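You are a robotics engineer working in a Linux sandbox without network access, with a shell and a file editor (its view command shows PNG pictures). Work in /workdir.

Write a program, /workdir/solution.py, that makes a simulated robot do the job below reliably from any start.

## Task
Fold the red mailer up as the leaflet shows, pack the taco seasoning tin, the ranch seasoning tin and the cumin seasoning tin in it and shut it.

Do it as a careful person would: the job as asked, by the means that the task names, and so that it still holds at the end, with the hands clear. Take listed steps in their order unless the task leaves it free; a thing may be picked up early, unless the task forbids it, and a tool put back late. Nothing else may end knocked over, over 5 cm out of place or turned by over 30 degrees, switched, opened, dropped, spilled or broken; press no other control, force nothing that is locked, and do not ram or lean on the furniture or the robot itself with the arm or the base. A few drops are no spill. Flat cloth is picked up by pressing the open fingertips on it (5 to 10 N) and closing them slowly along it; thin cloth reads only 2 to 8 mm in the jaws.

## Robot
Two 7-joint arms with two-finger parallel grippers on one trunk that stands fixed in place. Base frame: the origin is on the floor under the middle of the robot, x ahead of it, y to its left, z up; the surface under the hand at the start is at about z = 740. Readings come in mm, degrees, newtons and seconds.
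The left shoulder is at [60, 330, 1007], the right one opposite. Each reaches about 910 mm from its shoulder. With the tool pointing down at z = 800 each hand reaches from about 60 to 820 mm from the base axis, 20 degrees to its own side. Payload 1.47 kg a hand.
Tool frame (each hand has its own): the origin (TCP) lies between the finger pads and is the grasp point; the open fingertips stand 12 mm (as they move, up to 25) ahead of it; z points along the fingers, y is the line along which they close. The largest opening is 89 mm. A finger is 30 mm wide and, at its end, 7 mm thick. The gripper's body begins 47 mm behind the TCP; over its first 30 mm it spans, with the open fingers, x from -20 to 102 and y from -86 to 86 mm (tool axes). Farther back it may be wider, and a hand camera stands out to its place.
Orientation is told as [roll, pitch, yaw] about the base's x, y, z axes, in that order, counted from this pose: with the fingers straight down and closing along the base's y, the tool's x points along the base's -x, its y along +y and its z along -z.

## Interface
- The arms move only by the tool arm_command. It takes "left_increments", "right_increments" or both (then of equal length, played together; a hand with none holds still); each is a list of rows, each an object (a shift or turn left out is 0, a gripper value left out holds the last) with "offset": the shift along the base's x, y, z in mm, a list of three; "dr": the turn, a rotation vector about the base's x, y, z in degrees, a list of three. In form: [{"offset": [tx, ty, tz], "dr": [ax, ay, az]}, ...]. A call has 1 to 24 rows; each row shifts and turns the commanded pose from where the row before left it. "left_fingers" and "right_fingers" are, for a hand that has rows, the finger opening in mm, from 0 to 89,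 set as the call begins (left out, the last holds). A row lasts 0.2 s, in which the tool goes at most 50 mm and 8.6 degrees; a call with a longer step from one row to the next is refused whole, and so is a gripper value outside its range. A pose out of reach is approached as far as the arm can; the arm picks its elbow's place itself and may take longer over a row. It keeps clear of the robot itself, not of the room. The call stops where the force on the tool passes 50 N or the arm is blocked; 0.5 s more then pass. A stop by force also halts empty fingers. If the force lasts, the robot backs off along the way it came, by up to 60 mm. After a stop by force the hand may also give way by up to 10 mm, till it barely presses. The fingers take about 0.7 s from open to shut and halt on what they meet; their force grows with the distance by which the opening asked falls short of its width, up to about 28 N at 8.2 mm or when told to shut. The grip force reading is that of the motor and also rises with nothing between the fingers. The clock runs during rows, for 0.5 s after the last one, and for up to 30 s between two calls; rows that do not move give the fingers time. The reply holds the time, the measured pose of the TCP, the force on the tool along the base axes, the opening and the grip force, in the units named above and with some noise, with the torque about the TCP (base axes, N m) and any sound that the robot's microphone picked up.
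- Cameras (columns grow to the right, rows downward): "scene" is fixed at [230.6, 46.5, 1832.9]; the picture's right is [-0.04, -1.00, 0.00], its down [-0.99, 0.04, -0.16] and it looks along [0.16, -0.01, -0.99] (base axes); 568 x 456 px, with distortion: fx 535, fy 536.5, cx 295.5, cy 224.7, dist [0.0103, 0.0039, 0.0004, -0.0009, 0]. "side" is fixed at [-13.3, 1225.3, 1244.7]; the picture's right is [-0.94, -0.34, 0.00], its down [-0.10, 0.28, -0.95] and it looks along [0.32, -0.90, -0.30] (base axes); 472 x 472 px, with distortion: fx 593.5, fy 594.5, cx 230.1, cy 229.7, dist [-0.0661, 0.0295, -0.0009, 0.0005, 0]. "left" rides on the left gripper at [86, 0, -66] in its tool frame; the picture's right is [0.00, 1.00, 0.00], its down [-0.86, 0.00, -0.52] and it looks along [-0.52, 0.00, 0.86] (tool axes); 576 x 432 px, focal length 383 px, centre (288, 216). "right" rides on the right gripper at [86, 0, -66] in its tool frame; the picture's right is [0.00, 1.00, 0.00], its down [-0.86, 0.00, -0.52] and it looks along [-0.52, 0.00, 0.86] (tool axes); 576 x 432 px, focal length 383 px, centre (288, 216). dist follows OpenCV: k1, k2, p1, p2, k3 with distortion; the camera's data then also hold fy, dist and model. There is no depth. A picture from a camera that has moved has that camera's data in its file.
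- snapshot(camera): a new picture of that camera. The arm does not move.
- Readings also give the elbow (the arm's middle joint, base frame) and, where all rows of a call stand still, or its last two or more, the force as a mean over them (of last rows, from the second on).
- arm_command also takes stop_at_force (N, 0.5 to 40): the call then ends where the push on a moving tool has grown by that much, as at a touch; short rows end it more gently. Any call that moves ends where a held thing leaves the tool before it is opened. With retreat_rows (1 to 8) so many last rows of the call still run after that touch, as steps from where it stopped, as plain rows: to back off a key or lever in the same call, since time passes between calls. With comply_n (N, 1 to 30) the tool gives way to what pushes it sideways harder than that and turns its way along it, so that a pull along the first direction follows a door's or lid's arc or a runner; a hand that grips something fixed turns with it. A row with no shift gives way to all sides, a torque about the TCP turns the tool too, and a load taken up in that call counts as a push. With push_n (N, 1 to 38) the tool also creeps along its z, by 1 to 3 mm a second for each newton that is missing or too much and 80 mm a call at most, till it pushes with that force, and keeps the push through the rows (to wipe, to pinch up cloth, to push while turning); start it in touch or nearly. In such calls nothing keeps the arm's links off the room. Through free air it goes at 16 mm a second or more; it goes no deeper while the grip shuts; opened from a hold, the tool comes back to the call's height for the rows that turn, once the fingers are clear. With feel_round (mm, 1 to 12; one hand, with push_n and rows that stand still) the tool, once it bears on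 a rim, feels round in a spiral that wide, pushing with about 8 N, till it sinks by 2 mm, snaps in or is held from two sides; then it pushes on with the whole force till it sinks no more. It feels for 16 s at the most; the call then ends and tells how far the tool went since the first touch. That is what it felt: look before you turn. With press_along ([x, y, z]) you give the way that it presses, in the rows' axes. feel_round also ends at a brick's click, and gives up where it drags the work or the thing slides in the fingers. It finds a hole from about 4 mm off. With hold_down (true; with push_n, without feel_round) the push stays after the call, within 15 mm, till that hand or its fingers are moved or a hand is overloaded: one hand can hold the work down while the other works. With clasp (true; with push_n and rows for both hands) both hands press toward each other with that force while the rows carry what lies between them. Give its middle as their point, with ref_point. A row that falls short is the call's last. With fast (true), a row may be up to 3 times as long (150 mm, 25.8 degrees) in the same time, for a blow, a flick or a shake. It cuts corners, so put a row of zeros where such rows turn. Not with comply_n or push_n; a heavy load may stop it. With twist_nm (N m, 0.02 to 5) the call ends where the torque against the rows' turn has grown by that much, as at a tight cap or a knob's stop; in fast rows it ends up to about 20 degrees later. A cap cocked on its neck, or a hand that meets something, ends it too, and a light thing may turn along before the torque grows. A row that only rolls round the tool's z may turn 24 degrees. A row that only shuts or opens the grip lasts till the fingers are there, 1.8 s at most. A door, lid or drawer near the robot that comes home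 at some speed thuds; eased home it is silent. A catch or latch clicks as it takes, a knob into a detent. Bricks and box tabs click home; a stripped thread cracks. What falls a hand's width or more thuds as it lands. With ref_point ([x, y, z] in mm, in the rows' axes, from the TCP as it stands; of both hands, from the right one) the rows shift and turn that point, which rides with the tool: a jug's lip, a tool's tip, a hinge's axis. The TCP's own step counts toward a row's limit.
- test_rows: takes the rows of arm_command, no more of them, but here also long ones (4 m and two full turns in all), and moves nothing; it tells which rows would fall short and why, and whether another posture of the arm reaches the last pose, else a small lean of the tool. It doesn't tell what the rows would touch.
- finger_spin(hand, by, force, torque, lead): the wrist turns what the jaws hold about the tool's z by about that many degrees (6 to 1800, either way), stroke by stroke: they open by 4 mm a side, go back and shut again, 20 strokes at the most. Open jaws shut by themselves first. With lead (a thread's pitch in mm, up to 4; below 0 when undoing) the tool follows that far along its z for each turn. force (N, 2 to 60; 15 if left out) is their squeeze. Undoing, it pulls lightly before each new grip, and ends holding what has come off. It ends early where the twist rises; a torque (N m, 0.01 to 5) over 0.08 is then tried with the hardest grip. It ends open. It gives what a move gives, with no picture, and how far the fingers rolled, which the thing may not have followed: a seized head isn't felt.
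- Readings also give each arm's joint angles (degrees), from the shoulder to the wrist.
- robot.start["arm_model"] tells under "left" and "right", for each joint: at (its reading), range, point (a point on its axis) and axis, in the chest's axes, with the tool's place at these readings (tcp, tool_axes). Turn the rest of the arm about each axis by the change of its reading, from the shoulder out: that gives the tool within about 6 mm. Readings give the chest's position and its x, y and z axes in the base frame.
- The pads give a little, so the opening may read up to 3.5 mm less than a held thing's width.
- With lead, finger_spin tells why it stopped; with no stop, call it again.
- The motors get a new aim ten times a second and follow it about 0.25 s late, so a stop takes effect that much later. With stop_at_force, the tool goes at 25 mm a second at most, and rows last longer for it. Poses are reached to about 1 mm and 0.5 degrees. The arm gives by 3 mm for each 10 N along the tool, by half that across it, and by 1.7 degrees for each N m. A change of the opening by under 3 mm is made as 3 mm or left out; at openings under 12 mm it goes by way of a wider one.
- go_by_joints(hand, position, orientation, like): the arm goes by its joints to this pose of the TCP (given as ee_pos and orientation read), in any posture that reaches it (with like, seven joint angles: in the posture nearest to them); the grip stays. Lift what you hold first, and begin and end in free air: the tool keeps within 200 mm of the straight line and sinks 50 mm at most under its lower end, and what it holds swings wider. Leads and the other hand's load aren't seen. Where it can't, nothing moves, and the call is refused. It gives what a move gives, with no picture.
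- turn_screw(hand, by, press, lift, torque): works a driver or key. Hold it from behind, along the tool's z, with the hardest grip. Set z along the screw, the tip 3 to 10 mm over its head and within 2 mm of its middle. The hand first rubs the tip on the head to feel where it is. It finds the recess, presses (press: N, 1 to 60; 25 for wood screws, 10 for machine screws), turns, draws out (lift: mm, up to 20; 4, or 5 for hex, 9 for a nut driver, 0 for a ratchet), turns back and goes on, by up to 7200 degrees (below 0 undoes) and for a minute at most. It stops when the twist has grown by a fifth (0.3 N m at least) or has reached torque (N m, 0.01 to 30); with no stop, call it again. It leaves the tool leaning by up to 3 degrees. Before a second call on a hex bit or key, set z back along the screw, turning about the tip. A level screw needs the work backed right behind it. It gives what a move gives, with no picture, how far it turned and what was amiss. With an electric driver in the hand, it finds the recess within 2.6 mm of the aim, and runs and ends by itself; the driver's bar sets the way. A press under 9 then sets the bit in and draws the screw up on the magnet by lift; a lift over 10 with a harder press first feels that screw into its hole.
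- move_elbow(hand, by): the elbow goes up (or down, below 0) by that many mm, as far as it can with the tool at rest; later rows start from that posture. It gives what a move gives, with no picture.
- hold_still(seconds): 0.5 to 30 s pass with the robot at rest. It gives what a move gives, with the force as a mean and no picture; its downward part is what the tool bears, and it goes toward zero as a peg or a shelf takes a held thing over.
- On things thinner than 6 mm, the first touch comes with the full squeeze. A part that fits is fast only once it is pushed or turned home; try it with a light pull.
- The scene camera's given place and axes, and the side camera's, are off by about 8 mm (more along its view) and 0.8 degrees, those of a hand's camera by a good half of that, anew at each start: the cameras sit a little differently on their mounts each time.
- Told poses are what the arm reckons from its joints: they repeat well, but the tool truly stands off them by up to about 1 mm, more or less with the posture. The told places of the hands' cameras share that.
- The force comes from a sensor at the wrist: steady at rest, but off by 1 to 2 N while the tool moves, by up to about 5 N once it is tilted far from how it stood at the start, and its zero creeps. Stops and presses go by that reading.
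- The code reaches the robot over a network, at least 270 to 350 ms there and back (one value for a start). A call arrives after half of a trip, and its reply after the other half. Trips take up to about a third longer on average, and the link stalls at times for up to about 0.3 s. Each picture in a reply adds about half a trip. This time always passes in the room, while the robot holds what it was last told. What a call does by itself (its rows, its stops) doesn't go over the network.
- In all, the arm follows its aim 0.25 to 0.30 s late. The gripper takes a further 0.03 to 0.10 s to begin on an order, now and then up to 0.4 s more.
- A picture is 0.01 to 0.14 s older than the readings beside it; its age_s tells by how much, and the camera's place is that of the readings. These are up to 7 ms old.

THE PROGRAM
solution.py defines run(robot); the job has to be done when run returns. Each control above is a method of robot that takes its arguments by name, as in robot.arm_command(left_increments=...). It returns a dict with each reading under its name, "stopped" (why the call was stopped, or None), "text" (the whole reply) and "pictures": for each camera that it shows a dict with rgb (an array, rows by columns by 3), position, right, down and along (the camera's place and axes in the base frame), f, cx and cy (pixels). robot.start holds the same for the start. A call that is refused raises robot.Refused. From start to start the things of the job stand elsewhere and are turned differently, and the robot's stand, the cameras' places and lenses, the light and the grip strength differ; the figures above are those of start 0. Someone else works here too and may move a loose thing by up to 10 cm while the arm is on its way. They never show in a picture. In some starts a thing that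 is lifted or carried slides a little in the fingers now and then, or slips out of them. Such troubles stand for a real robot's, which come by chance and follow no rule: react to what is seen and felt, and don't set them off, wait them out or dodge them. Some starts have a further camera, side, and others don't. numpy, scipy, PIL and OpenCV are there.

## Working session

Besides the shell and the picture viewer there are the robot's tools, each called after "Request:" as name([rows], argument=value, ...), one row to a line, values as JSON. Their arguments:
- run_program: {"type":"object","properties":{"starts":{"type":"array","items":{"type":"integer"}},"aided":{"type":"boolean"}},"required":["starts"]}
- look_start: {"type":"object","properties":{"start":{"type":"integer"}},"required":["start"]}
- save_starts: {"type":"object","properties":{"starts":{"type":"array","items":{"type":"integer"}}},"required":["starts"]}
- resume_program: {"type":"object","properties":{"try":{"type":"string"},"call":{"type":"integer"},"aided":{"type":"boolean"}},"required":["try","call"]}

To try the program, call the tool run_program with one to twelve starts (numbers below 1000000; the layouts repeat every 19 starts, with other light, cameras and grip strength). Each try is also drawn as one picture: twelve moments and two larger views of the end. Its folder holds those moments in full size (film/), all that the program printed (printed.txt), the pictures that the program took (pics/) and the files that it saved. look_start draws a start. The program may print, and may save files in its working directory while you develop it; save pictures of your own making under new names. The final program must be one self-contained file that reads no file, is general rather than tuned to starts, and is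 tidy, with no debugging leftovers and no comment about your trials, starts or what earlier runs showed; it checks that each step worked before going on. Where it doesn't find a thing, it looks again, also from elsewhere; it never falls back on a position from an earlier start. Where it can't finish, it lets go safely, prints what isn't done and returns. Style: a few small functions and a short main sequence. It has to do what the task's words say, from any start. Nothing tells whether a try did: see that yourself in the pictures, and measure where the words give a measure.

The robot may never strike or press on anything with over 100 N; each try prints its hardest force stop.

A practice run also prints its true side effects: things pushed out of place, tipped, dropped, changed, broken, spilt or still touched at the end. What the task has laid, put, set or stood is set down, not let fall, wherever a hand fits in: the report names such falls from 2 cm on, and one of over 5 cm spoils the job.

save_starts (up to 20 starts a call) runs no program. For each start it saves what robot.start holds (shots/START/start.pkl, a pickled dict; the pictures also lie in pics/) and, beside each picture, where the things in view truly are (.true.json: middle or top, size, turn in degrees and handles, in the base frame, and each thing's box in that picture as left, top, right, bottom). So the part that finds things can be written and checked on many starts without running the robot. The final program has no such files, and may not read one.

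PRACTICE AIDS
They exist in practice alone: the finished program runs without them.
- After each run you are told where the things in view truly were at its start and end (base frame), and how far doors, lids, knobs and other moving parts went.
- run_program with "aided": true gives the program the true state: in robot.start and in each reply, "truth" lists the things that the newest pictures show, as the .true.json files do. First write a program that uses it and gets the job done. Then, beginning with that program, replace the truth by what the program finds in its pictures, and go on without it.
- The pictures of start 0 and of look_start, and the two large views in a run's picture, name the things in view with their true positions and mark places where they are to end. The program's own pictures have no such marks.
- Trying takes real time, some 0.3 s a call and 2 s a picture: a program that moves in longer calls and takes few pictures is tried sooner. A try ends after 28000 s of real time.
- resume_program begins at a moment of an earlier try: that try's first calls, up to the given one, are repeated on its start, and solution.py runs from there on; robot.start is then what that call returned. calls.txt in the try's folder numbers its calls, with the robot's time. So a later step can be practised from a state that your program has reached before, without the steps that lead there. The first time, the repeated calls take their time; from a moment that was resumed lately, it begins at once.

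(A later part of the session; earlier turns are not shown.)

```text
361 740s lid R(25.8,-18.5,78.0)F(0.8,-2.7,2.5) L(-95.8,-23.9,68.4)F(-0.3,-0.2,13.1) F=90 Lbe=90 Lfe=90 Li=98 Lw=101 Lo=90 Lt=81 Lid=66 Rw=91 Rt=86 T=104
   TEXT 363 stopped in row 8 (right hand): the held thing left the tool; the commanded pose is now the measured one
364 746s taken R(25.1,-18.6,75.1)F(0.3,-1.3,-2.0) L(-56.9,-24.4,101.1)F(0.2,0.5,1.3) F=89 Lfe=90 Li=98 Lw=91 Lo=90 Lt=82 Lid=72 Ri=93 Rw=91 Rt=86 T=102 box(0,3)/0
365 750s clear R(200.1,-19.7,169.9)F(0.0,0.0,0.0) L(-56.8,-24.8,100.7)F(-0.1,-0.1,0.4) B=91 F=89 Lbe=90 Lfe=90 Li=98 Lw=91 Lo=90 Lt=82 Lid=72 Rt=86 T=102 box(0,2)/0
366 753s down R(199.8,-19.7,169.9)F(0.1,-0.3,-0.2) L(-57.0,-25.3,75.7)F(0.4,-0.6,1.2) B=91 F=89 Lbe=90 Lfe=90 Li=98 Lw=91 Lo=90 Lt=82 Lid=85 Rt=86 T=94 box(0,2)/0
369 757s press L(-57.5,-25.5,64.9)F(1.5,1.6,10.4) B=91 F=89 Lbe=90 Lfe=90 Li=98 Lw=91 Lo=90 Lt=82 Lid=92 Rt=86 T=88 box(0,2)/0
375   look (397.0,-4.6,271.9) by (0.9,1.9,0.2) len (1386,1004,1386) lid=89/None tuck=90/None err(0.6,-0.1,-0.1)
375 769s == shut_lid True R(198.9,-22.3,169.9)F(-0.0,-0.3,-0.2) L(-221.2,-20.7,170.7)F(0.0,0.0,0.0) Lbe=90 Lfe=90 Li=98 Lw=91 Lo=90 Lt=82 Rbe=90 Ri=93 Rw=91 Ro=90 Rt=86
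The mailer is folded, packed and shut.
382 779s end L(-334.4,-4.7,260.0)F(0.1,-0.1,-0.1) R(324.0,-28.2,259.4)F(0.0,0.0,0.0) Lbe=90 Lfe=90 Li=98 Lw=91 Lo=90 Lt=82 Rbe=90 Ri=93 Rw=91 Ro=90 Rt=86

start 2: the program ran to its end; ended at 785 s after 389 calls; force stops 0; side effects: none; picture: runs/047_start2/film.png
truly, at the start (base frame, mm): red mailer middle [512.0, -2.0, 741.0], turned -111.0 degrees; taco seasoning tin middle [701.0, 188.0, 757.0], turned -115.0 degrees; red mailer inside top [516.0, -4.0, 743.0], turned -111.0 degrees; ranch seasoning tin middle [651.0, 357.0, 757.0], turned 38.0 degrees; cumin seasoning tin middle [817.0, -230.0, 757.0], turned -176.0 degrees; red mailer right front ear middle [380.0, -87.0, 741.0], turned to -0.0 degrees (shut 90.0, open 0.0); red mailer right outer wall middle [462.0, -128.0, 741.0], turned to 0.0 degrees (shut 90.0, open 0.0); red mailer right wall top middle [450.0, -160.0, 741.0], turned to 0.0 degrees (shut 90.0, open 0.0); red mailer right inner wall middle [437.0, -192.0, 741.0], turned to 0.0 degrees (shut 90.0, open 0.0); red mailer left front ear middle [473.0, 150.0, 741.0], turned to -0.0 degrees (shut 90.0, open 0.0); red mailer front wall middle [426.0, 32.0, 741.0], turned to 0.0 degrees (shut 90.0, open 0.0); red mailer right back ear middle [551.0, -154.0, 741.0], turned to 0.0 degrees (shut 90.0, open 0.0); red mailer left wall top middle [574.0, 156.0, 741.0], turned to 0.0 degrees (shut 90.0, open 0.0); red mailer left outer wall middle [561.0, 123.0, 741.0], turned to 0.0 degrees (shut 90.0, open 0.0); red mailer left inner wall middle [587.0, 188.0, 741.0], turned to 0.0 degrees (shut 90.0, open 0.0); red mailer back wall middle [599.0, -36.0, 741.0], turned to -0.0 degrees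 (shut 90.0, open 0.0)
truly, at the end (base frame, mm): red mailer middle [450.0, -3.0, 741.0], turned -91.0 degrees; taco seasoning tin middle [476.0, 33.0, 760.0], turned -150.0 degrees; red mailer inside top [454.0, -3.0, 743.0], turned -91.0 degrees; ranch seasoning tin middle [474.0, -39.0, 760.0], turned -15.0 degrees; cumin seasoning tin middle [425.0, -2.0, 760.0], turned -136.0 degrees; red mailer right wall top middle [447.0, -103.0, 805.0], turned to 80.4 degrees (shut 90.0, open 0.0); red mailer left wall top middle [452.0, 98.0, 805.0], turned to 84.5 degrees (shut 90.0, open 0.0); red mailer right front ear middle [413.0, -102.0, 772.0], turned to 89.6 degrees (shut 90.0, open 0.0); red mailer right outer wall middle [447.0, -106.0, 773.0], turned to 89.6 degrees (shut 90.0, open 0.0); red mailer right inner wall middle [447.0, -99.0, 775.0], turned to 98.9 degrees (shut 90.0, open 0.0); red mailer right lid wing middle [448.0, -94.0, 779.0], turned to 91.2 degrees (shut 90.0, open 0.0); red mailer right back ear middle [481.0, -104.0, 771.0], turned to 89.6 degrees (shut 90.0, open 0.0); red mailer left front ear middle [418.0, 98.0, 772.0], turned to 89.5 degrees (shut 90.0, open 0.0); red mailer left outer wall middle [453.0, 101.0, 773.0], turned to 89.6 degrees (shut 90.0, open 0.0); red mailer left inner wall middle [452.0, 94.0, 774.0], turned to 94.8 degrees (shut 90.0, open 0.0); red mailer left lid wing middle [453.0, 89.0, 779.0], turned to 91.7 degrees (shut 90.0, open 0.0)
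truly, parts that move: red mailer right front ear turns from 90 (shut) to 0 (open) degrees: -0 at the start, -0 to 168.3 on the way, 89.6 at the end; red mailer right outer wall turns from 90 (shut) to 0 (open) degrees: 0 at the start, -0.2 to 91 on the way, 89.6 at the end; red mailer right wall top turns from 90 (shut) to 0 (open) degrees: 0 at the start, 0 to 87.8 on the way, 80.4 at the end; red mailer right inner wall turns from 90 (shut) to 0 (open) degrees: 0 at the start, 0 to 108.3 on the way, 98.9 at the end; red mailer left front ear turns from 90 (shut) to 0 (open) degrees: -0 at the start, -0 to 160.6 on the way, 89.5 at the end; red mailer front wall turns from 90 (shut) to 0 (open) degrees: 0 at the start, 0 to 119.2 on the way, 89.4 at the end; red mailer right back ear turns from 90 (shut) to 0 (open) degrees: 0 at the start, -7.3 to 157.7 on the way, 89.6 at the end; red mailer left wall top turns from 90 (shut) to 0 (open) degrees: 0 at the start, -0.4 to 98.3 on the way, 84.5 at the end
1,0.9,0.5)
348 693s == pinch_tuck True R(19.3,63.5,193.7)F(0.3,0.0,-0.1) L(-331.9,-77.4,260.3)F(0.2,0.0,-0.5) B=91 Lbe=90 Lt=84 Lid=-3 Rbe=90 Ri=99 Rw=91 Ro=90 Rt=81 T=2
351 704s wing pinched 10.7 L(-61.7,57.6,139.6)F(1.0,0.0,-0.4) R(18.9,63.2,193.6)F(-1.4,-0.8,-0.4) B=91 Lbe=90 Lfe=90 Li=95 Lw=169 Lo=90 Lt=84 Lid=-4 Rw=91 Rt=81 T=3 box(-1,-4)/-1
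355   look (447.8,-2.5,268.6) by (0.4,-2.2,0.1) len (1264,1210) left wing=84/91.7 err(0.5,0.8,0.6)
355 708s == fold_wing True L(-220.7,-17.7,149.5)F(0.0,0.0,0.0) R(19.0,65.6,193.6)F(0.2,-0.4,-0.1) B=91 Lbe=90 Lfe=90 Li=95 Lw=92 Lo=90 Lt=84 Lid=-3 Rw=91 Rt=81 T=2
358 717s press L(-95.9,-25.8,68.0)F(0.6,-2.3,16.0) B=91 F=90 Lbe=90 Lfe=90 Li=95 Lw=92 Lo=90 Lt=84 Lid=-3 Rw=91 T=2
359 721s tuck R(19.0,140.1,157.3)F(-0.1,0.2,5.2) L(-96.1,-25.0,68.0)F(0.5,-0.9,15.2) B=86 F=90 Lbe=90 Lfe=90 Li=95 Lw=92 Lo=90 Lt=84 Lid=-40 Rw=91 T=103
364   look (446.8,-2.3,268.1) by (0.1,-1.7,-0.6) len (1071,1070) lid=-18/-17.9 tuck=52/53.0 err(0.3,-0.2,0.1)
368 742s lid R(24.2,-9.0,105.6)F(-0.3,-0.4,3.5) L(-96.0,-24.8,68.0)F(0.1,-0.5,15.3) F=90 Lbe=90 Lfe=90 Li=95 Lw=93 Lo=90 Lt=84 Lid=46 Rw=91 Rt=80 T=108
369 745s lid R(24.2,-18.9,77.9)F(-0.6,-0.7,3.0) L(-96.1,-24.8,68.0)F(0.1,-0.4,15.3) F=90 Lbe=90 Lfe=90 Li=95 Lw=99 Lo=90 Lt=84 Lid=67 Rw=91 Rt=80 T=106
   TEXT 371 stopped in row 8 (right hand): the held thing left the tool; the commanded pose is now the measured one
372 751s taken R(25.9,-17.6,75.6)F(-0.2,0.3,-2.0) L(-56.8,-25.0,100.8)F(-0.1,0.5,0.8) F=89 Lfe=90 Li=95 Lw=92 Lo=90 Lt=84 Lid=72 Ri=99 Rw=91 Rt=80 T=102 box(1,3)/1
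373 755s clear R(200.2,-19.8,170.0)F(0.0,0.0,0.0) L(-56.8,-25.0,100.8)F(-0.7,0.1,1.1) B=91 F=89 Lbe=90 Lfe=90 Li=95 Lw=92 Lo=90 Lt=84 Lid=72 Rt=80 T=102 box(1,3)/1
374 758s down R(199.8,-19.7,170.0)F(0.1,0.1,0.0) L(-56.5,-25.3,75.9)F(0.5,-0.3,1.4) B=91 F=89 Lbe=90 Lfe=90 Li=95 Lw=92 Lo=90 Lt=84 Lid=85 Rt=80 T=94 box(1,3)/1
376 761s press L(-57.5,-25.8,65.1)F(0.4,-0.9,12.1) B=91 F=89 Lbe=90 Lfe=90 Li=95 Lw=92 Lo=90 Lt=84 Lid=91 Rt=80 T=88 box(1,3)/1
382   look (450.1,-2.9,268.6) by (0.9,3.1,0.5) len (1271,1095,1271) lid=87/None tuck=90/None err(-0.1,0.1,-0.4)
382 772s == shut_lid True R(198.7,-24.7,170.0)F(0.2,-0.2,0.0) L(-220.9,-20.8,170.2)F(0.0,0.0,0.0) Lfe=90 Li=95 Lw=92 Lo=90 Lt=84 Rbe=90 Rfe=90 Ri=99 Rw=91 Ro=90 Rt=80
The mailer is folded, packed and shut.
389 783s end L(-330.0,-78.5,260.0)F(-0.5,0.2,0.1) R(327.8,-61.7,258.5)F(0.0,0.0,0.0) Lfe=90 Li=95 Lw=92 Lo=90 Lt=84 Rbe=90 Rfe=90 Ri=99 Rw=91 Ro=90 Rt=80

start 3: the program ran to its end; ended at 591 s after 287 calls; force stops 4, the hardest at 61 N; side effects: none; picture: runs/047_start3/film.png
truly, at the start (base frame, mm): red mailer middle [440.0, -52.0, 741.0], turned -125.0 degrees; taco seasoning tin middle [580.0, 203.0, 757.0], turned -126.0 degrees; red mailer inside top [443.0, -55.0, 743.0], turned -125.0 degrees; ranch seasoning tin middle [726.0, 166.0, 757.0], turned 62.0 degrees; cumin seasoning tin middle [509.0, -378.0, 757.0], turned -104.0 degrees; red mailer left front ear middle [437.0, 105.0, 741.0], turned to -0.0 degrees (shut 90.0, open 0.0); red mailer left wall top middle [536.0, 87.0, 741.0], turned to 0.0 degrees (shut 90.0, open 0.0); red mailer left inner wall middle [556.0, 115.0, 741.0], turned to 0.0 degrees (shut 90.0, open 0.0); red mailer left outer wall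 middle [517.0, 59.0, 741.0], turned to 0.0 degrees (shut 90.0, open 0.0); red mailer front wall middle [363.0, 1.0, 741.0], turned to 0.0 degrees (shut 90.0, open 0.0); red mailer right back ear middle [442.0, -209.0, 741.0], turned to 0.0 degrees (shut 90.0, open 0.0); red mailer right wall top middle [343.0, -192.0, 741.0], turned to 0.0 degrees (shut 90.0, open 0.0); red mailer right outer wall middle [363.0, -163.0, 741.0], turned to 0.0 degrees (shut 90.0, open 0.0); red mailer right inner wall middle [323.0, -220.0, 741.0], turned to 0.0 degrees (shut 90.0, open 0.0); red mailer right lid wing middle [526.0, -253.0, 741.0], turned to 0.0 degrees (shut 90.0, open 0.0); red mailer left back ear middle [588.0, 0.0, 741.0], turned to 0.0 degrees (shut 90.0, open 0.0)
truly, at the end (base frame, mm): red mailer middle [455.0, -15.0, 741.0], turned -94.0 degrees; taco seasoning tin middle [465.0, 430.0, 757.0], turned -99.0 degrees; red mailer inside top [459.0, -16.0, 743.0], turned -94.0 degrees; ranch seasoning tin middle [677.0, 246.0, 757.0], turned 76.0 degrees; cumin seasoning tin middle [464.0, -430.0, 757.0], turned -112.0 degrees; red mailer left inner wall middle [466.0, 146.0, 804.0], turned to -3.1 degrees (shut 90.0, open 0.0); red mailer right lid wing middle [541.0, -137.0, 861.0], turned to -0.9 degrees (shut 90.0, open 0.0); red mailer right inner wall middle [442.0, -219.0, 742.0], turned to -0.1 degrees (shut 90.0, open 0.0); red mailer right wall top middle [444.0, -185.0, 742.0], turned to 0.1 degrees (shut 90.0, open 0.0); red mailer left wall top middle [466.0, 145.0, 770.0], turned to 68.3 degrees (shut 90.0, open 0.0); red mailer right front ear middle [397.0, -111.0, 781.0], turned to 90.9 degrees (shut 90.0, open 0.0); red mailer left lid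 wing middle [556.0, 94.0, 861.0], turned to 0.1 degrees (shut 90.0, open 0.0); red mailer right outer wall middle [446.0, -150.0, 741.0], turned to 0.0 degrees (shut 90.0, open 0.0); red mailer right back ear middle [488.0, -119.0, 776.0], turned to 86.5 degrees (shut 90.0, open 0.0); red mailer left front ear middle [410.0, 88.0, 781.0], turned to 89.4 degrees (shut 90.0, open 0.0); red mailer left outer wall middle [464.0, 117.0, 754.0], turned to 23.2 degrees (shut 90.0, open 0.0)
truly, parts that move: red mailer left front ear turns from 90 (shut) to 0 (open) degrees: -0 at the start, -0 to 162.7 on the way, 89.4 at the end; red mailer left wall top turns from 90 (shut) to 0 (open) degrees: 0 at the start, -0.5 to 144.2 on the way, 68.3 at the end; red mailer left inner wall turns from 90 (shut) to 0 (open) degrees: 0 at the start, -48.3 to 109.3 on the way, -3.1 at the end; red mailer left outer wall turns from 90 (shut) to 0 (open) degrees: 0 at the start, -0.6 to 91 on the way, 23.2 at the end; red mailer front wall turns from 90 (shut) to 0 (open) degrees: 0 at the start, 0 to 118.9 on the way, 61.6 at the end; red mailer right back ear turns from 90 (shut) to 0 (open) degrees: 0 at the start, -7.2 to 153.5 on the way, 86.5 at the end; red mailer right wall top turns from 90 (shut) to 0 (open) degrees: 0 at the start, 0 to 0.3 on the way, 0.1 at the end; red mailer right outer wall turns from 90 (shut) to 0 (open) degrees: 0 at the start, 0 to 2.4 on the way, 0 at the end
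=-2 Lo=21 Lt=71 Rbe=91 Rfe=91 box(-0,4)/-3
263 539s roll 3.2 L(-102.7,-7.3,24.0)F(-5.0,-1.5,1.6) R(99.0,2.2,2.5)F(1.3,-1.2,19.0) F=88 Lbe=90 Lfe=88 Li=-2 Lo=23 Lt=70 Rbe=91 Rfe=91 box(-0,4)/-3
264 541s roll 14.8 L(-99.5,7.9,14.1)F(-0.4,-0.7,-0.1) R(99.0,2.3,2.5)F(1.1,-1.6,18.6) F=88 Lbe=90 Lfe=88 Li=-2 Lo=23 Lt=70 Rbe=91 Rfe=91 box(-0,4)/-3
265 542s roll 14.8 L(-99.0,8.1,10.8)F(-0.8,-1.6,5.4) R(99.0,2.3,2.5)F(1.4,-0.9,19.7) F=88 Lbe=90 Lfe=88 Li=-2 Lo=15 Lt=70 Rbe=91 Rfe=91 box(-0,4)/-3
266 543s roll 15.3 L(-98.8,7.7,10.0)F(-5.4,-4.6,19.5) R(99.0,2.3,2.5)F(1.5,-0.6,18.6) F=89 Lbe=90 Lfe=89 Li=-2 Lo=11 Lt=70 Rbe=91 Rfe=91 box(-0,4)/-3
267 545s roll 5.2 L(-98.1,7.7,9.9)F(-6.8,-5.8,22.5) R(99.0,2.3,2.4)F(1.5,-0.5,18.0) F=89 Lbe=92 Lfe=94 Li=-2 Lo=23 Lt=70 Rbe=91 Rfe=91 box(-0,4)/-3
268 548s roll 14.8 L(-97.7,7.3,9.6)F(-5.1,-5.2,18.0) R(99.0,2.4,2.5)F(1.3,-0.7,17.8) F=89 Lbe=90 Lfe=94 Li=-2 Lo=21 Lt=70 Rbe=91 Rfe=91 box(-0,4)/-3
269 549s roll 14.8 L(-97.4,7.3,9.4)F(-6.7,-5.3,25.2) R(99.0,2.4,2.5)F(1.3,-0.5,17.8) F=89 Lbe=90 Lfe=94 Li=-2 Lo=21 Lt=70 Rbe=91 Rfe=91 box(-0,4)/-3
270 551s roll 5.2 L(-97.6,7.1,9.4)F(-6.5,-5.0,25.5) R(99.1,2.4,2.4)F(1.3,-0.3,17.9) F=89 Lbe=93 Lfe=94 Li=-2 Lo=23 Lt=70 Rbe=91 Rfe=91 box(-0,4)/-3
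271 552s roll 14.8 L(-97.0,7.6,9.3)F(-5.0,-5.3,24.4) R(99.0,2.4,2.5)F(1.2,-0.2,18.2) F=89 Lbe=90 Lfe=95 Li=-2 Lo=21 Lt=70 Rbe=91 Rfe=91 box(-0,4)/-3
272 554s roll 5.2 L(-97.6,7.7,9.6)F(-5.9,-5.1,24.9) R(99.0,2.4,2.4)F(1.2,-0.2,18.2) F=89 Lbe=93 Lfe=94 Li=-2 Lo=23 Lt=70 Rbe=91 Rfe=91 box(-0,4)/-3
273 557s roll 14.8 L(-97.3,7.8,9.4)F(-5.8,-5.1,24.3) R(99.0,2.5,2.5)F(1.5,-0.7,19.3) F=89 Lbe=90 Lfe=94 Li=-2 Lo=21 Lt=70 Rbe=91 Rfe=91 box(-0,4)/-3
274 558s roll 14.8 L(-97.0,7.8,9.2)F(-6.6,-5.1,31.2) R(99.0,2.5,2.4)F(1.4,-0.5,19.1) F=89 Lbe=90 Lfe=95 Li=-2 Lo=21 Lt=70 Rbe=91 Rfe=91 box(-0,4)/-3
275 560s roll 5.2 L(-97.4,7.5,9.2)F(-7.1,-5.3,32.6) R(99.1,2.5,2.4)F(1.6,-0.3,18.7) F=89 Lbe=93 Lfe=94 Li=-2 Lo=23 Lt=70 Rbe=91 Rfe=91 box(-0,4)/-3
276 562s roll 14.8 L(-97.2,8.1,9.2)F(-5.4,-3.8,30.5) R(99.1,2.6,2.5)F(1.2,0.0,17.9) F=89 Lbe=91 Lfe=95 Li=-2 Lo=22 Lt=70 Rbe=91 Rfe=91 box(-0,4)/-3
278 567s == lock_side False L(-100.1,-0.0,120.7)F(0.0,0.0,0.0) R(99.1,2.6,2.5)F(1.2,-0.6,18.6) B=88 F=89 Lbe=90 Lfe=89 Li=-3 Rbe=91 Rfe=91 box(-0,4)/-3
The mailer is not folded, packed or shut: lock_side did not work with the left hand
287 590s end L(-343.4,-79.0,259.2)F(-0.5,0.1,0.2) R(316.2,-62.9,258.6)F(0.0,0.0,0.0) Lfe=89 Li=-3 Lo=23 Lt=68 Rbe=86 Rfe=91 box(-1,4)/-3

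start 5: the program ran to its end; ended at 777 s after 384 calls; force stops 1, the hardest at 50 N; side effects: none; picture: runs/047_start5/film.png
truly, at the start (base frame, mm): red mailer middle [408.0, 124.0, 741.0], turned -108.0 degrees; taco seasoning tin middle [572.0, 380.0, 757.0], turned -49.0 degrees; red mailer inside top [412.0, 123.0, 743.0], turned -108.0 degrees; ranch seasoning tin middle [684.0, 246.0, 757.0], turned -150.0 degrees; cumin seasoning tin middle [446.0, -171.0, 757.0], turned 168.0 degrees; red mailer right outer wall middle [367.0, -4.0, 741.0], turned to 0.0 degrees (shut 90.0, open 0.0); red mailer right wall top middle [356.0, -37.0, 741.0], turned to 0.0 degrees (shut 90.0, open 0.0); red mailer right inner wall middle [346.0, -70.0, 741.0], turned to 0.0 degrees (shut 90.0, open 0.0); red mailer right back ear middle [456.0, -25.0, 741.0], turned to 0.0 degrees (shut 90.0, open 0.0); red mailer right front ear middle [282.0, 31.0, 741.0], turned to -0.0 degrees (shut 90.0, open 0.0); red mailer left inner wall middle [471.0, 319.0, 741.0], turned to 0.0 degrees (shut 90.0, open 0.0); red mailer left wall top middle [461.0, 286.0, 741.0], turned to 0.0 degrees (shut 90.0, open 0.0); red mailer right lid wing middle [549.0, -42.0, 741.0], turned to 0.0 degrees (shut 90.0, open 0.0); red mailer left front ear middle [360.0, 274.0, 741.0], turned to -0.0 degrees (shut 90.0, open 0.0); red mailer back wall middle [497.0, 96.0, 741.0], turned to -0.0 degrees (shut 90.0, open 0.0); red mailer left outer wall middle [450.0, 253.0, 741.0], turned to 0.0 degrees (shut 90.0, open 0.0)
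truly, at the end (base frame, mm): red mailer middle [448.0, -3.0, 741.0], turned -87.0 degrees; taco seasoning tin middle [471.0, 34.0, 760.0], turned -98.0 degrees; red mailer inside top [452.0, -3.0, 743.0], turned -87.0 degrees; ranch seasoning tin middle [475.0, -38.0, 760.0], turned 171.0 degrees; cumin seasoning tin middle [425.0, -5.0, 760.0], turned -164.0 degrees; red mailer right wall top middle [453.0, -103.0, 805.0], turned to 88.7 degrees (shut 90.0, open 0.0); red mailer left wall top middle [443.0, 97.0, 805.0], turned to 86.2 degrees (shut 90.0, open 0.0); red mailer right front ear middle [419.0, -104.0, 772.0], turned to 89.5 degrees (shut 90.0, open 0.0); red mailer right outer wall middle [453.0, -106.0, 773.0], turned to 89.6 degrees (shut 90.0, open 0.0); red mailer right lid wing middle [453.0, -95.0, 779.0], turned to 89.8 degrees (shut 90.0, open 0.0); red mailer right inner wall middle [453.0, -99.0, 774.0], turned to 90.6 degrees (shut 90.0, open 0.0); red mailer left front ear middle [408.0, 96.0, 772.0], turned to 89.5 degrees (shut 90.0, open 0.0); red mailer left outer wall middle [443.0, 101.0, 773.0], turned to 89.6 degrees (shut 90.0, open 0.0); red mailer right back ear middle [486.0, -101.0, 771.0], turned to 89.6 degrees (shut 90.0, open 0.0); red mailer left lid wing middle [444.0, 89.0, 779.0], turned to 90.7 degrees (shut 90.0, open 0.0); red mailer left inner wall middle [443.0, 94.0, 774.0], turned to 93.1 degrees (shut 90.0, open 0.0)
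truly, parts that move: red mailer right outer wall turns from 90 (shut) to 0 (open) degrees: 0 at the start, -0.1 to 91 on the way, 89.6 at the end; red mailer right wall top turns from 90 (shut) to 0 (open) degrees: 0 at the start, 0 to 98.2 on the way, 88.7 at the end; red mailer right inner wall turns from 90 (shut) to 0 (open) degrees: 0 at the start, -0.1 to 104.7 on the way, 90.6 at the end; red mailer right back ear turns from 90 (shut) to 0 (open) degrees: 0 at the start, -6.3 to 156.5 on the way, 89.6 at the end; red mailer right front ear turns from 90 (shut) to 0 (open) degrees: -0 at the start, -0 to 166.4 on the way, 89.5 at the end; red mailer left inner wall turns from 90 (shut) to 0 (open) degrees: 0 at the start, 0 to 105.6 on the way, 93.1 at the end; red mailer left wall top turns from 90 (shut) to 0 (open) degrees: 0 at the start, -0.3 to 98.3 on the way, 86.2 at the end; red mailer right lid wing turns from 90 (shut) to 0 (open) degrees: 0 at the start, -1.3 to 166.4 on the way, 89.8 at the end
.5,0.1)
343 688s == pinch_tuck True R(19.1,62.9,194.2)F(0.2,0.6,-0.2) L(-333.4,-55.6,260.2)F(0.1,0.1,0.0) B=91 Lbe=90 Lt=86 Lid=-2 Rbe=90 Ri=90 Rw=90 Ro=90 Rt=89 T=1
346 699s wing pinched 12.3 L(-62.3,58.0,140.5)F(-0.1,-0.9,-0.5) R(19.3,62.6,194.4)F(-0.7,0.9,-0.2) B=91 Lbe=90 Lfe=90 Li=93 Lw=168 Lo=90 Lt=86 Lid=-4 Rw=90 Rt=89 T=3 box(-0,-4)/-0
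350   look (445.7,-2.7,272.3) by (0.3,-2.4,0.2) len (1511,1386) left wing=92/90.7 err(0.7,0.7,0.3)
350 702s == fold_wing True L(-220.0,-16.3,150.1)F(0.0,0.0,0.0) R(19.0,65.2,194.2)F(-0.3,0.4,0.1) B=91 Lbe=90 Lfe=90 Li=93 Lw=91 Lo=90 Lt=86 Lid=-4 Rw=90 Rt=89 T=2
353 712s press L(-96.4,-25.1,67.9)F(0.2,-0.0,14.7) B=91 F=90 Lbe=90 Lfe=90 Li=93 Lw=91 Lo=90 Lt=86 Lid=-3 Rw=90 T=2
354 715s tuck R(18.7,138.8,156.4)F(-0.8,-0.9,4.6) L(-96.5,-24.8,67.9)F(0.5,0.5,14.4) B=86 F=90 Lbe=90 Lfe=90 Li=93 Lw=91 Lo=90 Lt=86 Lid=-39 Rw=90 T=104
359   look (445.2,-2.7,271.7) by (0.2,-0.7,-0.6) len (992,961) lid=-20/-17.6 tuck=62/53.2 BADANGLE err(0.7,0.2,-0.3)
363 735s lid R(24.3,-7.9,106.5)F(-0.1,0.0,4.4) L(-96.9,-25.4,67.7)F(0.0,0.0,14.7) F=90 Lbe=90 Lfe=90 Li=93 Lw=92 Lo=90 Lt=86 Lid=42 Rw=90 Rt=89 T=109
364 737s lid R(24.3,-17.2,79.5)F(0.0,0.2,4.2) L(-96.9,-25.4,67.6)F(0.1,-0.1,14.8) F=90 Lbe=90 Lfe=90 Li=93 Lw=96 Lo=90 Lt=86 Lid=63 Rw=90 Rt=89 T=110
   TEXT 366 stopped in row 7 (right hand): the held thing left the tool; the commanded pose is now the measured one
367 744s taken R(25.3,-18.2,75.5)F(0.5,-0.1,-1.3) L(-56.9,-24.6,101.4)F(-0.6,1.3,2.3) F=89 Lfe=90 Li=93 Lw=91 Lo=90 Lt=86 Lid=71 Ri=91 Rw=90 Rt=89 T=102 box(1,3)/1
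368 748s clear R(200.7,-19.8,170.4)F(0.0,0.0,0.0) L(-56.7,-24.9,100.8)F(-0.7,0.1,0.7) B=91 F=89 Lbe=90 Lfe=90 Li=93 Lw=91 Lo=90 Lt=86 Lid=72 Rt=89 T=102 box(1,3)/1
369 750s down R(200.3,-19.8,170.3)F(0.1,-0.1,0.1) L(-56.4,-25.2,76.1)F(-0.1,-0.3,0.7) B=91 F=89 Lbe=90 Lfe=90 Li=93 Lw=91 Lo=90 Lt=86 Lid=85 Rt=89 T=94 box(1,3)/1
371 754s press L(-57.5,-25.8,65.0)F(-1.0,-2.5,14.2) B=91 F=89 Lbe=90 Lfe=90 Li=93 Lw=91 Lo=90 Lt=86 Lid=92 Rt=89 T=88 box(1,3)/1
377   look (448.4,-3.1,272.9) by (1.2,3.2,1.2) len (1362,945,1349) lid=88/None tuck=90/None err(0.2,0.4,-0.1)
377 765s == shut_lid True R(198.5,-27.3,170.3)F(0.3,-0.1,0.3) L(-221.3,-18.4,170.6)F(0.0,0.0,0.0) Lfe=90 Li=93 Lw=91 Lo=90 Lt=86 Rbe=90 Rfe=90 Ri=91 Rw=90 Ro=90 Rt=89
The mailer is folded, packed and shut.
384 776s end L(-336.5,-51.0,259.6)F(-0.2,0.0,0.2) R(323.7,-85.0,259.7)F(0.0,0.0,0.0) Lfe=90 Li=93 Lw=91 Lo=90 Lt=86 Rbe=90 Rfe=90 Ri=91 Rw=90 Ro=90 Rt=89

start 6: the program ran to its end; ended at 220 s after 125 calls; force stops 0; side effects: none; picture: runs/047_start6/film.png
truly, at the start (base frame, mm): red mailer middle [526.0, 24.0, 741.0], turned -160.0 degrees; taco seasoning tin middle [690.0, 234.0, 757.0], turned -166.0 degrees; red mailer inside top [528.0, 20.0, 743.0], turned -160.0 degrees; ranch seasoning tin middle [460.0, 229.0, 757.0], turned 87.0 degrees; cumin seasoning tin middle [751.0, -235.0, 757.0], turned -95.0 degrees; red mailer right back ear middle [438.0, -106.0, 741.0], turned to 0.0 degrees (shut 90.0, open 0.0); red mailer right lid wing middle [481.0, -190.0, 741.0], turned to 0.0 degrees (shut 90.0, open 0.0); red mailer right outer wall middle [400.0, -22.0, 741.0], turned to -0.0 degrees (shut 90.0, open 0.0); red mailer right wall top middle [367.0, -34.0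, 741.0], turned to 0.0 degrees (shut 90.0, open 0.0); red mailer back wall middle [558.0, -64.0, 741.0], turned to -0.0 degrees (shut 90.0, open 0.0); red mailer right inner wall middle [335.0, -46.0, 741.0], turned to 0.0 degrees (shut 90.0, open 0.0); red mailer lid middle [590.0, -149.0, 741.0], turned to -0.0 degrees (shut 90.0, open 0.0); red mailer tuck flap middle [620.0, -232.0, 741.0], turned to -0.0 degrees (shut 90.0, open 0.0); red mailer right front ear middle [375.0, 66.0, 741.0], turned to -0.0 degrees (shut 90.0, open 0.0); red mailer front wall middle [495.0, 111.0, 741.0], turned to 0.0 degrees (shut 90.0, open 0.0); red mailer left lid wing middle [698.0, -111.0, 741.0], turned to 0.0 degrees (shut 90.0, open 0.0)
truly, at the end (base frame, mm): red mailer middle [449.0, 6.0, 742.0], turned -92.0 degrees; taco seasoning tin middle [465.0, 428.0, 757.0], turned -149.0 degrees; red mailer inside top [453.0, 6.0, 743.0], turned -92.0 degrees; ranch seasoning tin middle [559.0, 428.0, 757.0], turned 114.0 degrees; cumin seasoning tin middle [464.0, -429.0, 757.0], turned -119.0 degrees; red mailer left inner wall middle [458.0, 210.0, 742.0], turned to 0.0 degrees (shut 90.0, open 0.0); red mailer right inner wall middle [440.0, -198.0, 742.0], turned to -0.0 degrees (shut 90.0, open 0.0); red mailer left wall top middle [456.0, 176.0, 742.0], turned to 0.1 degrees (shut 90.0, open 0.0); red mailer right wall top middle [442.0, -163.0, 742.0], turned to 0.2 degrees (shut 90.0, open 0.0); red mailer left front ear middle [363.0, 138.0, 742.0], turned to 0.1 degrees (shut 90.0, open 0.0); red mailer left outer wall middle [455.0, 141.0, 742.0], turned to 0.0 degrees (shut 90.0, open 0.0); red mailer right outer wall middle [443.0, -129.0, 742.0], turned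 to 0.0 degrees (shut 90.0, open 0.0); red mailer right front ear middle [352.0, -117.0, 742.0], turned to 0.1 degrees (shut 90.0, open 0.0); red mailer right back ear middle [535.0, -125.0, 742.0], turned to 0.1 degrees (shut 90.0, open 0.0); red mailer left back ear middle [546.0, 130.0, 742.0], turned to 0.3 degrees (shut 90.0, open 0.0); red mailer front wall middle [356.0, 10.0, 742.0], turned to 0.0 degrees (shut 90.0, open 0.0)
truly, parts that move: red mailer right back ear turns from 90 (shut) to 0 (open) degrees: 0 at the start, 0 to 0.2 on the way, 0.1 at the end; red mailer right lid wing turns from 90 (shut) to 0 (open) degrees: 0 at the start, 0 to 0.3 on the way, 0.3 at the end; red mailer right outer wall turns from 90 (shut) to 0 (open) degrees: -0 at the start, -0 to -0 on the way, 0 at the end; red mailer right wall top turns from 90 (shut) to 0 (open) degrees: 0 at the start, 0 to 0.2 on the way, 0.2 at the end; red mailer back wall turns from 90 (shut) to 0 (open) degrees: -0 at the start, -0 to -0 on the way, -0 at the end; red mailer right inner wall turns from 90 (shut) to 0 (open) degrees: 0 at the start, 0 to 0 on the way, -0 at the end; red mailer lid turns from 90 (shut) to 0 (open) degrees: -0 at the start, -0 to -0 on the way, 0 at the end; red mailer tuck flap turns from 90 (shut) to 0 (open) degrees: -0 at the start, -0 to 0.1 on the way, 0.1 at the end
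22 40s tin 0.0 L(-226.5,-140.6,16.6)F(-0.0,-0.1,-0.1)
25   tin taco (765,213) 0.95 err(1.6,0.5)
27   tin taco (764,214) 0.96 err(1.0,0.6)
30 53s tin 46.0 L(-287.9,-95.8,16.5)F(0.2,0.2,-0.1)
33 60s tin down 46.0 L(-81.9,-401.2,17.0)F(-0.0,-0.1,-0.2)
36   tin taco (465,429) 0.96 err(0.1,1.0)
38   tin ranch (460,229) 0.96 err(0.4,0.4)
41 72s tin 46.8 L(-8.1,-215.3,16.7)F(0.2,-0.2,-0.5)
44 78s tin down 46.8 L(-170.5,-369.4,17.6)F(0.1,0.1,0.1)
47   tin ranch (560,429) 0.97 err(0.7,1.4)
52   tin cumin (752,-235) 0.96 err(0.7,-0.5)
55 107s tin 46.4 R(-122.6,320.9,17.1)F(0.4,-0.3,-0.4)
58 113s tin down 46.4 R(213.5,406.1,17.7)F(0.0,0.3,-0.1)
61   tin cumin (465,-430) 0.95 err(0.7,-0.8)
67   look (525.7,24.0,200.1) by (0.5,-0.0,0.0) len (1237,1237) err(0.3,-0.1,0.1)
69 132s press L(-46.1,-97.2,3.1)F(-0.5,0.4,3.4) R(44.0,147.6,3.1)F(0.3,-0.0,4.5)
74   look (494.2,46.9,198.6) by (21.8,-32.3,-1.5) len (73,1337) err(0.8,-0.2,-0.4)
78   look (494.1,47.1,198.6) by (-0.0,-0.2,-0.0) len (1201,1201) err(0.8,-0.3,-0.4)
80 145s press L(-85.3,-73.5,2.8)F(-0.3,0.7,4.0) R(85.0,122.9,2.9)F(0.7,1.0,5.3)
85   look (479.2,38.8,225.1) by (16.8,3.0,26.5) len (50,1763) err(0.7,-0.5,0.1)
89   look (479.0,39.0,225.2) by (0.0,-0.3,0.1) len (1269,1269) err(0.7,-0.7,0.2)
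91 160s press L(-120.2,-24.0,3.1)F(0.4,-0.1,4.8) R(119.8,74.6,3.0)F(-0.8,-1.1,3.3)
96   look (458.3,13.8,259.2) by (32.4,3.1,34.0) len (100,1924) err(0.3,-0.6,0.2)
100   look (458.5,13.9,259.2) by (-0.1,0.1,0.0) len (1600,1600) err(0.2,-0.5,0.2)
102 175s press L(-129.4,12.1,2.9)F(-0.1,-1.8,6.4) R(129.1,36.8,2.9)F(0.1,-1.5,4.9)
107   look (449.4,2.2,267.5) by (13.1,-6.7,8.3) len (1803,1803) err(0.8,-0.6,0.5)
   TEXT 109 right hand out of reach, approached as far as the arm can: row 12 (row 12: the arm would meet the other arm; short by 24.0 mm and 0.0 degrees)
112 196s press L(0.1,98.8,3.3)F(0.4,-1.7,23.6)
115   look (449.7,2.4,267.5) by (-0.2,0.3,0.0) len (1290,1290) err(0.6,-0.2,0.5)
   TEXT 116 right hand out of reach, approached as far as the arm can: row 2 (row 2: the arm would meet the other arm; short by 22.0 mm and 0.0 degrees)
crease_back: the right hand did not get where it was sent
   TEXT 117 right hand out of reach, approached as far as the arm can: row 3 (row 3: the arm would meet the other arm; short by 29.0 mm and 0.0 degrees)
The mailer is not folded, packed or shut: the right hand did not get where it was sent
125 218s end L(-324.6,-83.4,259.1)F(0.2,-0.1,0.0) R(334.1,-53.9,259.4)F(0.0,0.0,0.0) box(-4,-1)/1

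start 7: the program ran to its end; ended at 834 s after 423 calls; force stops 0; side effects: none; picture: runs/047_start7/film.png
truly, at the start (base frame, mm): red mailer middle [537.0, 122.0, 741.0], turned 143.0 degrees; taco seasoning tin middle [724.0, 380.0, 757.0], turned -30.0 degrees; red mailer inside top [534.0, 119.0, 743.0], turned 143.0 degrees; ranch seasoning tin middle [344.0, 408.0, 757.0], turned 57.0 degrees; cumin seasoning tin middle [529.0, -196.0, 757.0], turned -79.0 degrees; red mailer lid middle [426.0, -26.0, 741.0], turned to -0.0 degrees (shut 90.0, open 0.0); red mailer left lid wing middle [518.0, -96.0, 741.0], turned to 0.0 degrees (shut 90.0, open 0.0); red mailer tuck flap middle [373.0, -96.0, 741.0], turned to -0.0 degrees (shut 90.0, open 0.0); red mailer back wall middle [481.0, 47.0, 741.0], turned to -0.0 degrees (shut 90.0, open 0.0); red mailer left back ear middle [584.0, -28.0, 741.0], turned to 0.0 degrees (shut 90.0, open 0.0); red mailer right front ear middle [490.0, 272.0, 741.0], turned to -0.0 degrees (shut 90.0, open 0.0); red mailer right lid wing middle [333.0, 43.0, 741.0], turned to 0.0 degrees (shut 90.0, open 0.0); red mailer right wall top middle [401.0, 224.0, 741.0], turned to 0.0 degrees (shut 90.0, open 0.0); red mailer right inner wall middle [373.0, 244.0, 741.0], turned to 0.0 degrees (shut 90.0, open 0.0); red mailer right outer wall middle [429.0, 203.0, 741.0], turned to 0.0 degrees (shut 90.0, open 0.0); red mailer right back ear middle [380.0, 125.0, 741.0], turned to 0.0 degrees (shut 90.0, open 0.0)
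truly, at the end (base frame, mm): red mailer middle [404.0, -2.0, 741.0], turned -88.0 degrees; taco seasoning tin middle [427.0, 36.0, 760.0], turned -82.0 degrees; red mailer inside top [408.0, -2.0, 743.0], turned -88.0 degrees; ranch seasoning tin middle [429.0, -37.0, 760.0], turned -9.0 degrees; cumin seasoning tin middle [379.0, -1.0, 760.0], turned -42.0 degrees; red mailer right wall top middle [407.0, -102.0, 805.0], turned to 87.3 degrees (shut 90.0, open 0.0); red mailer left wall top middle [401.0, 98.0, 805.0], turned to 83.2 degrees (shut 90.0, open 0.0); red mailer right outer wall middle [408.0, -105.0, 773.0], turned to 89.6 degrees (shut 90.0, open 0.0); red mailer right front ear middle [373.0, -103.0, 772.0], turned to 89.5 degrees (shut 90.0, open 0.0); red mailer right inner wall middle [407.0, -98.0, 774.0], turned to 92.0 degrees (shut 90.0, open 0.0); red mailer right lid wing middle [408.0, -93.0, 779.0], turned to 91.5 degrees (shut 90.0, open 0.0); red mailer right back ear middle [441.0, -101.0, 771.0], turned to 89.6 degrees (shut 90.0, open 0.0); red mailer left outer wall middle [401.0, 102.0, 773.0], turned to 89.6 degrees (shut 90.0, open 0.0); red mailer left front ear middle [367.0, 97.0, 772.0], turned to 89.5 degrees (shut 90.0, open 0.0); red mailer left inner wall middle [402.0, 95.0, 774.0], turned to 96.1 degrees (shut 90.0, open 0.0); red mailer left lid wing middle [402.0, 90.0, 779.0], turned to 90.8 degrees (shut 90.0, open 0.0)
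truly, parts that move: red mailer lid turns from 90 (shut) to 0 (open) degrees: -0 at the start, -39.7 to 91.5 on the way, 91.5 at the end; red mailer left lid wing turns from 90 (shut) to 0 (open) degrees: 0 at the start, 0 to 167.5 on the way, 90.8 at the end; red mailer tuck flap turns from 90 (shut) to 0 (open) degrees: -0 at the start, -0 to 109.3 on the way, 88.1 at the end; red mailer back wall turns from 90 (shut) to 0 (open) degrees: -0 at the start, -0 to 140.2 on the way, 90.7 at the end; red mailer left back ear turns from 90 (shut) to 0 (open) degrees: 0 at the start, -8.8 to 161.9 on the way, 89.6 at the end; red mailer right front ear turns from 90 (shut) to 0 (open) degrees: -0 at the start, -0 to 171.3 on the way, 89.5 at the end; red mailer right lid wing turns from 90 (shut) to 0 (open) degrees: 0 at the start, -1.3 to 167.9 on the way, 91.5 at the end; red mailer right wall top turns from 90 (shut) to 0 (open) degrees: 0 at the start, 0 to 98.3 on the way, 87.3 at the end
r(0.7,0.1,-0.2)
382 742s == pinch_tuck True R(20.3,62.3,193.9)F(0.4,0.3,0.1) L(-332.5,-17.3,259.9)F(0.0,0.0,0.1) B=91 F=89 Lt=83 Lid=-2 Rbe=90 Ri=91 Rw=92 Ro=90 Rt=88
385 753s wing pinched 12.4 L(-61.9,58.2,139.3)F(-0.0,-1.5,0.1) R(20.2,62.8,193.5)F(-0.5,0.6,0.1) B=91 Lbe=90 Lfe=90 Li=96 Lw=168 Lo=90 Lt=83 Lid=-3 Rw=92 Rt=88 T=2 box(-1,-2)/-1
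389   look (399.6,-2.3,270.9) by (-0.3,-2.7,0.1) len (1413,1400) left wing=83/90.9 err(0.2,-0.4,-0.1)
389 757s == fold_wing True L(-219.7,-17.3,149.4)F(0.0,0.0,0.0) R(20.7,64.9,193.5)F(0.3,-0.3,0.0) B=91 Lbe=90 Lfe=90 Li=96 Lw=91 Lo=90 Lt=83 Lid=-3 Rw=92 Rt=88 T=2
392 767s press L(-96.8,-24.7,67.1)F(0.1,-0.3,15.9) B=91 F=90 Lbe=90 Lfe=90 Li=96 Lw=91 Lo=90 Lt=83 Lid=-3 Rw=92 T=2
393 770s tuck R(19.0,140.5,156.9)F(0.4,0.3,5.9) L(-97.1,-24.5,67.0)F(-0.4,0.0,15.5) B=87 F=90 Lbe=90 Lfe=90 Li=96 Lw=91 Lo=90 Lt=83 Lid=-40 Rw=92 T=103
398   look (400.3,-1.2,270.9) by (-0.8,0.5,0.0) len (1027,1025) lid=-19/-17.9 tuck=52/53.2 err(-0.9,-0.7,-0.1)
402 791s lid R(23.7,-10.0,104.9)F(-1.4,-1.7,3.0) L(-96.1,-25.1,67.0)F(-0.5,-0.2,15.3) F=90 Lbe=90 Lfe=90 Li=96 Lw=92 Lo=90 Lt=83 Lid=44 Rw=92 Rt=87 T=108
403 793s lid R(24.4,-18.0,77.8)F(1.4,0.2,3.0) L(-96.1,-25.1,67.0)F(-0.9,0.0,15.1) F=90 Lbe=90 Lfe=90 Li=96 Lw=95 Lo=90 Lt=83 Lid=64 Rw=92 Rt=87 T=109
   TEXT 405 stopped in row 8 (right hand): the held thing left the tool; the commanded pose is now the measured one
406 800s taken R(25.2,-18.8,75.8)F(0.3,0.2,-1.6) L(-56.7,-24.7,100.6)F(-0.4,0.4,0.8) F=89 Lfe=90 Li=96 Lw=91 Lo=90 Lt=83 Lid=72 Ri=92 Rw=92 Rt=87 T=102 box(1,4)/1
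407 804s clear R(200.0,-19.9,169.9)F(0.0,0.0,0.0) L(-56.7,-24.8,100.6)F(-0.2,-0.2,1.1) B=91 F=89 Lbe=90 Lfe=90 Li=96 Lw=91 Lo=90 Lt=83 Lid=72 Rt=87 T=102 box(1,4)/1
408 806s down R(199.7,-19.9,169.9)F(-0.1,0.0,0.1) L(-56.7,-25.4,75.7)F(0.2,-0.6,1.8) B=91 F=89 Lbe=90 Lfe=90 Li=96 Lw=91 Lo=90 Lt=83 Lid=85 Rt=87 T=94 box(1,4)/1
410 810s press L(-57.8,-26.1,64.1)F(-0.6,-2.2,16.8) B=91 F=89 Lbe=90 Lfe=90 Li=96 Lw=91 Lo=90 Lt=83 Lid=91 Rt=87 T=88 box(1,4)/1
416   look (404.0,-1.9,271.8) by (0.9,3.6,0.8) len (1238,883,1222) lid=89/None tuck=87/None err(-0.1,-0.0,-0.2)
416 821s == shut_lid True R(198.5,-26.4,169.9)F(0.1,-0.1,0.0) L(-221.2,-21.3,170.2)F(0.0,0.0,0.0) Lfe=90 Li=96 Lw=91 Lo=90 Lt=83 Rbe=90 Rfe=90 Ri=92 Rw=92 Ro=90 Rt=87
The mailer is folded, packed and shut.
423 832s end L(-333.0,-13.2,259.7)F(-0.3,0.2,0.0) R(327.0,-34.2,260.5)F(0.0,0.0,0.0) Lfe=90 Li=96 Lw=91 Lo=90 Lt=83 Rbe=90 Rfe=90 Ri=92 Rw=92 Ro=90 Rt=87

start 8: the program ran to its end; ended at 615 s after 295 calls; force stops 5, the hardest at 60 N; side effects: none; picture: runs/047_start8/film.png
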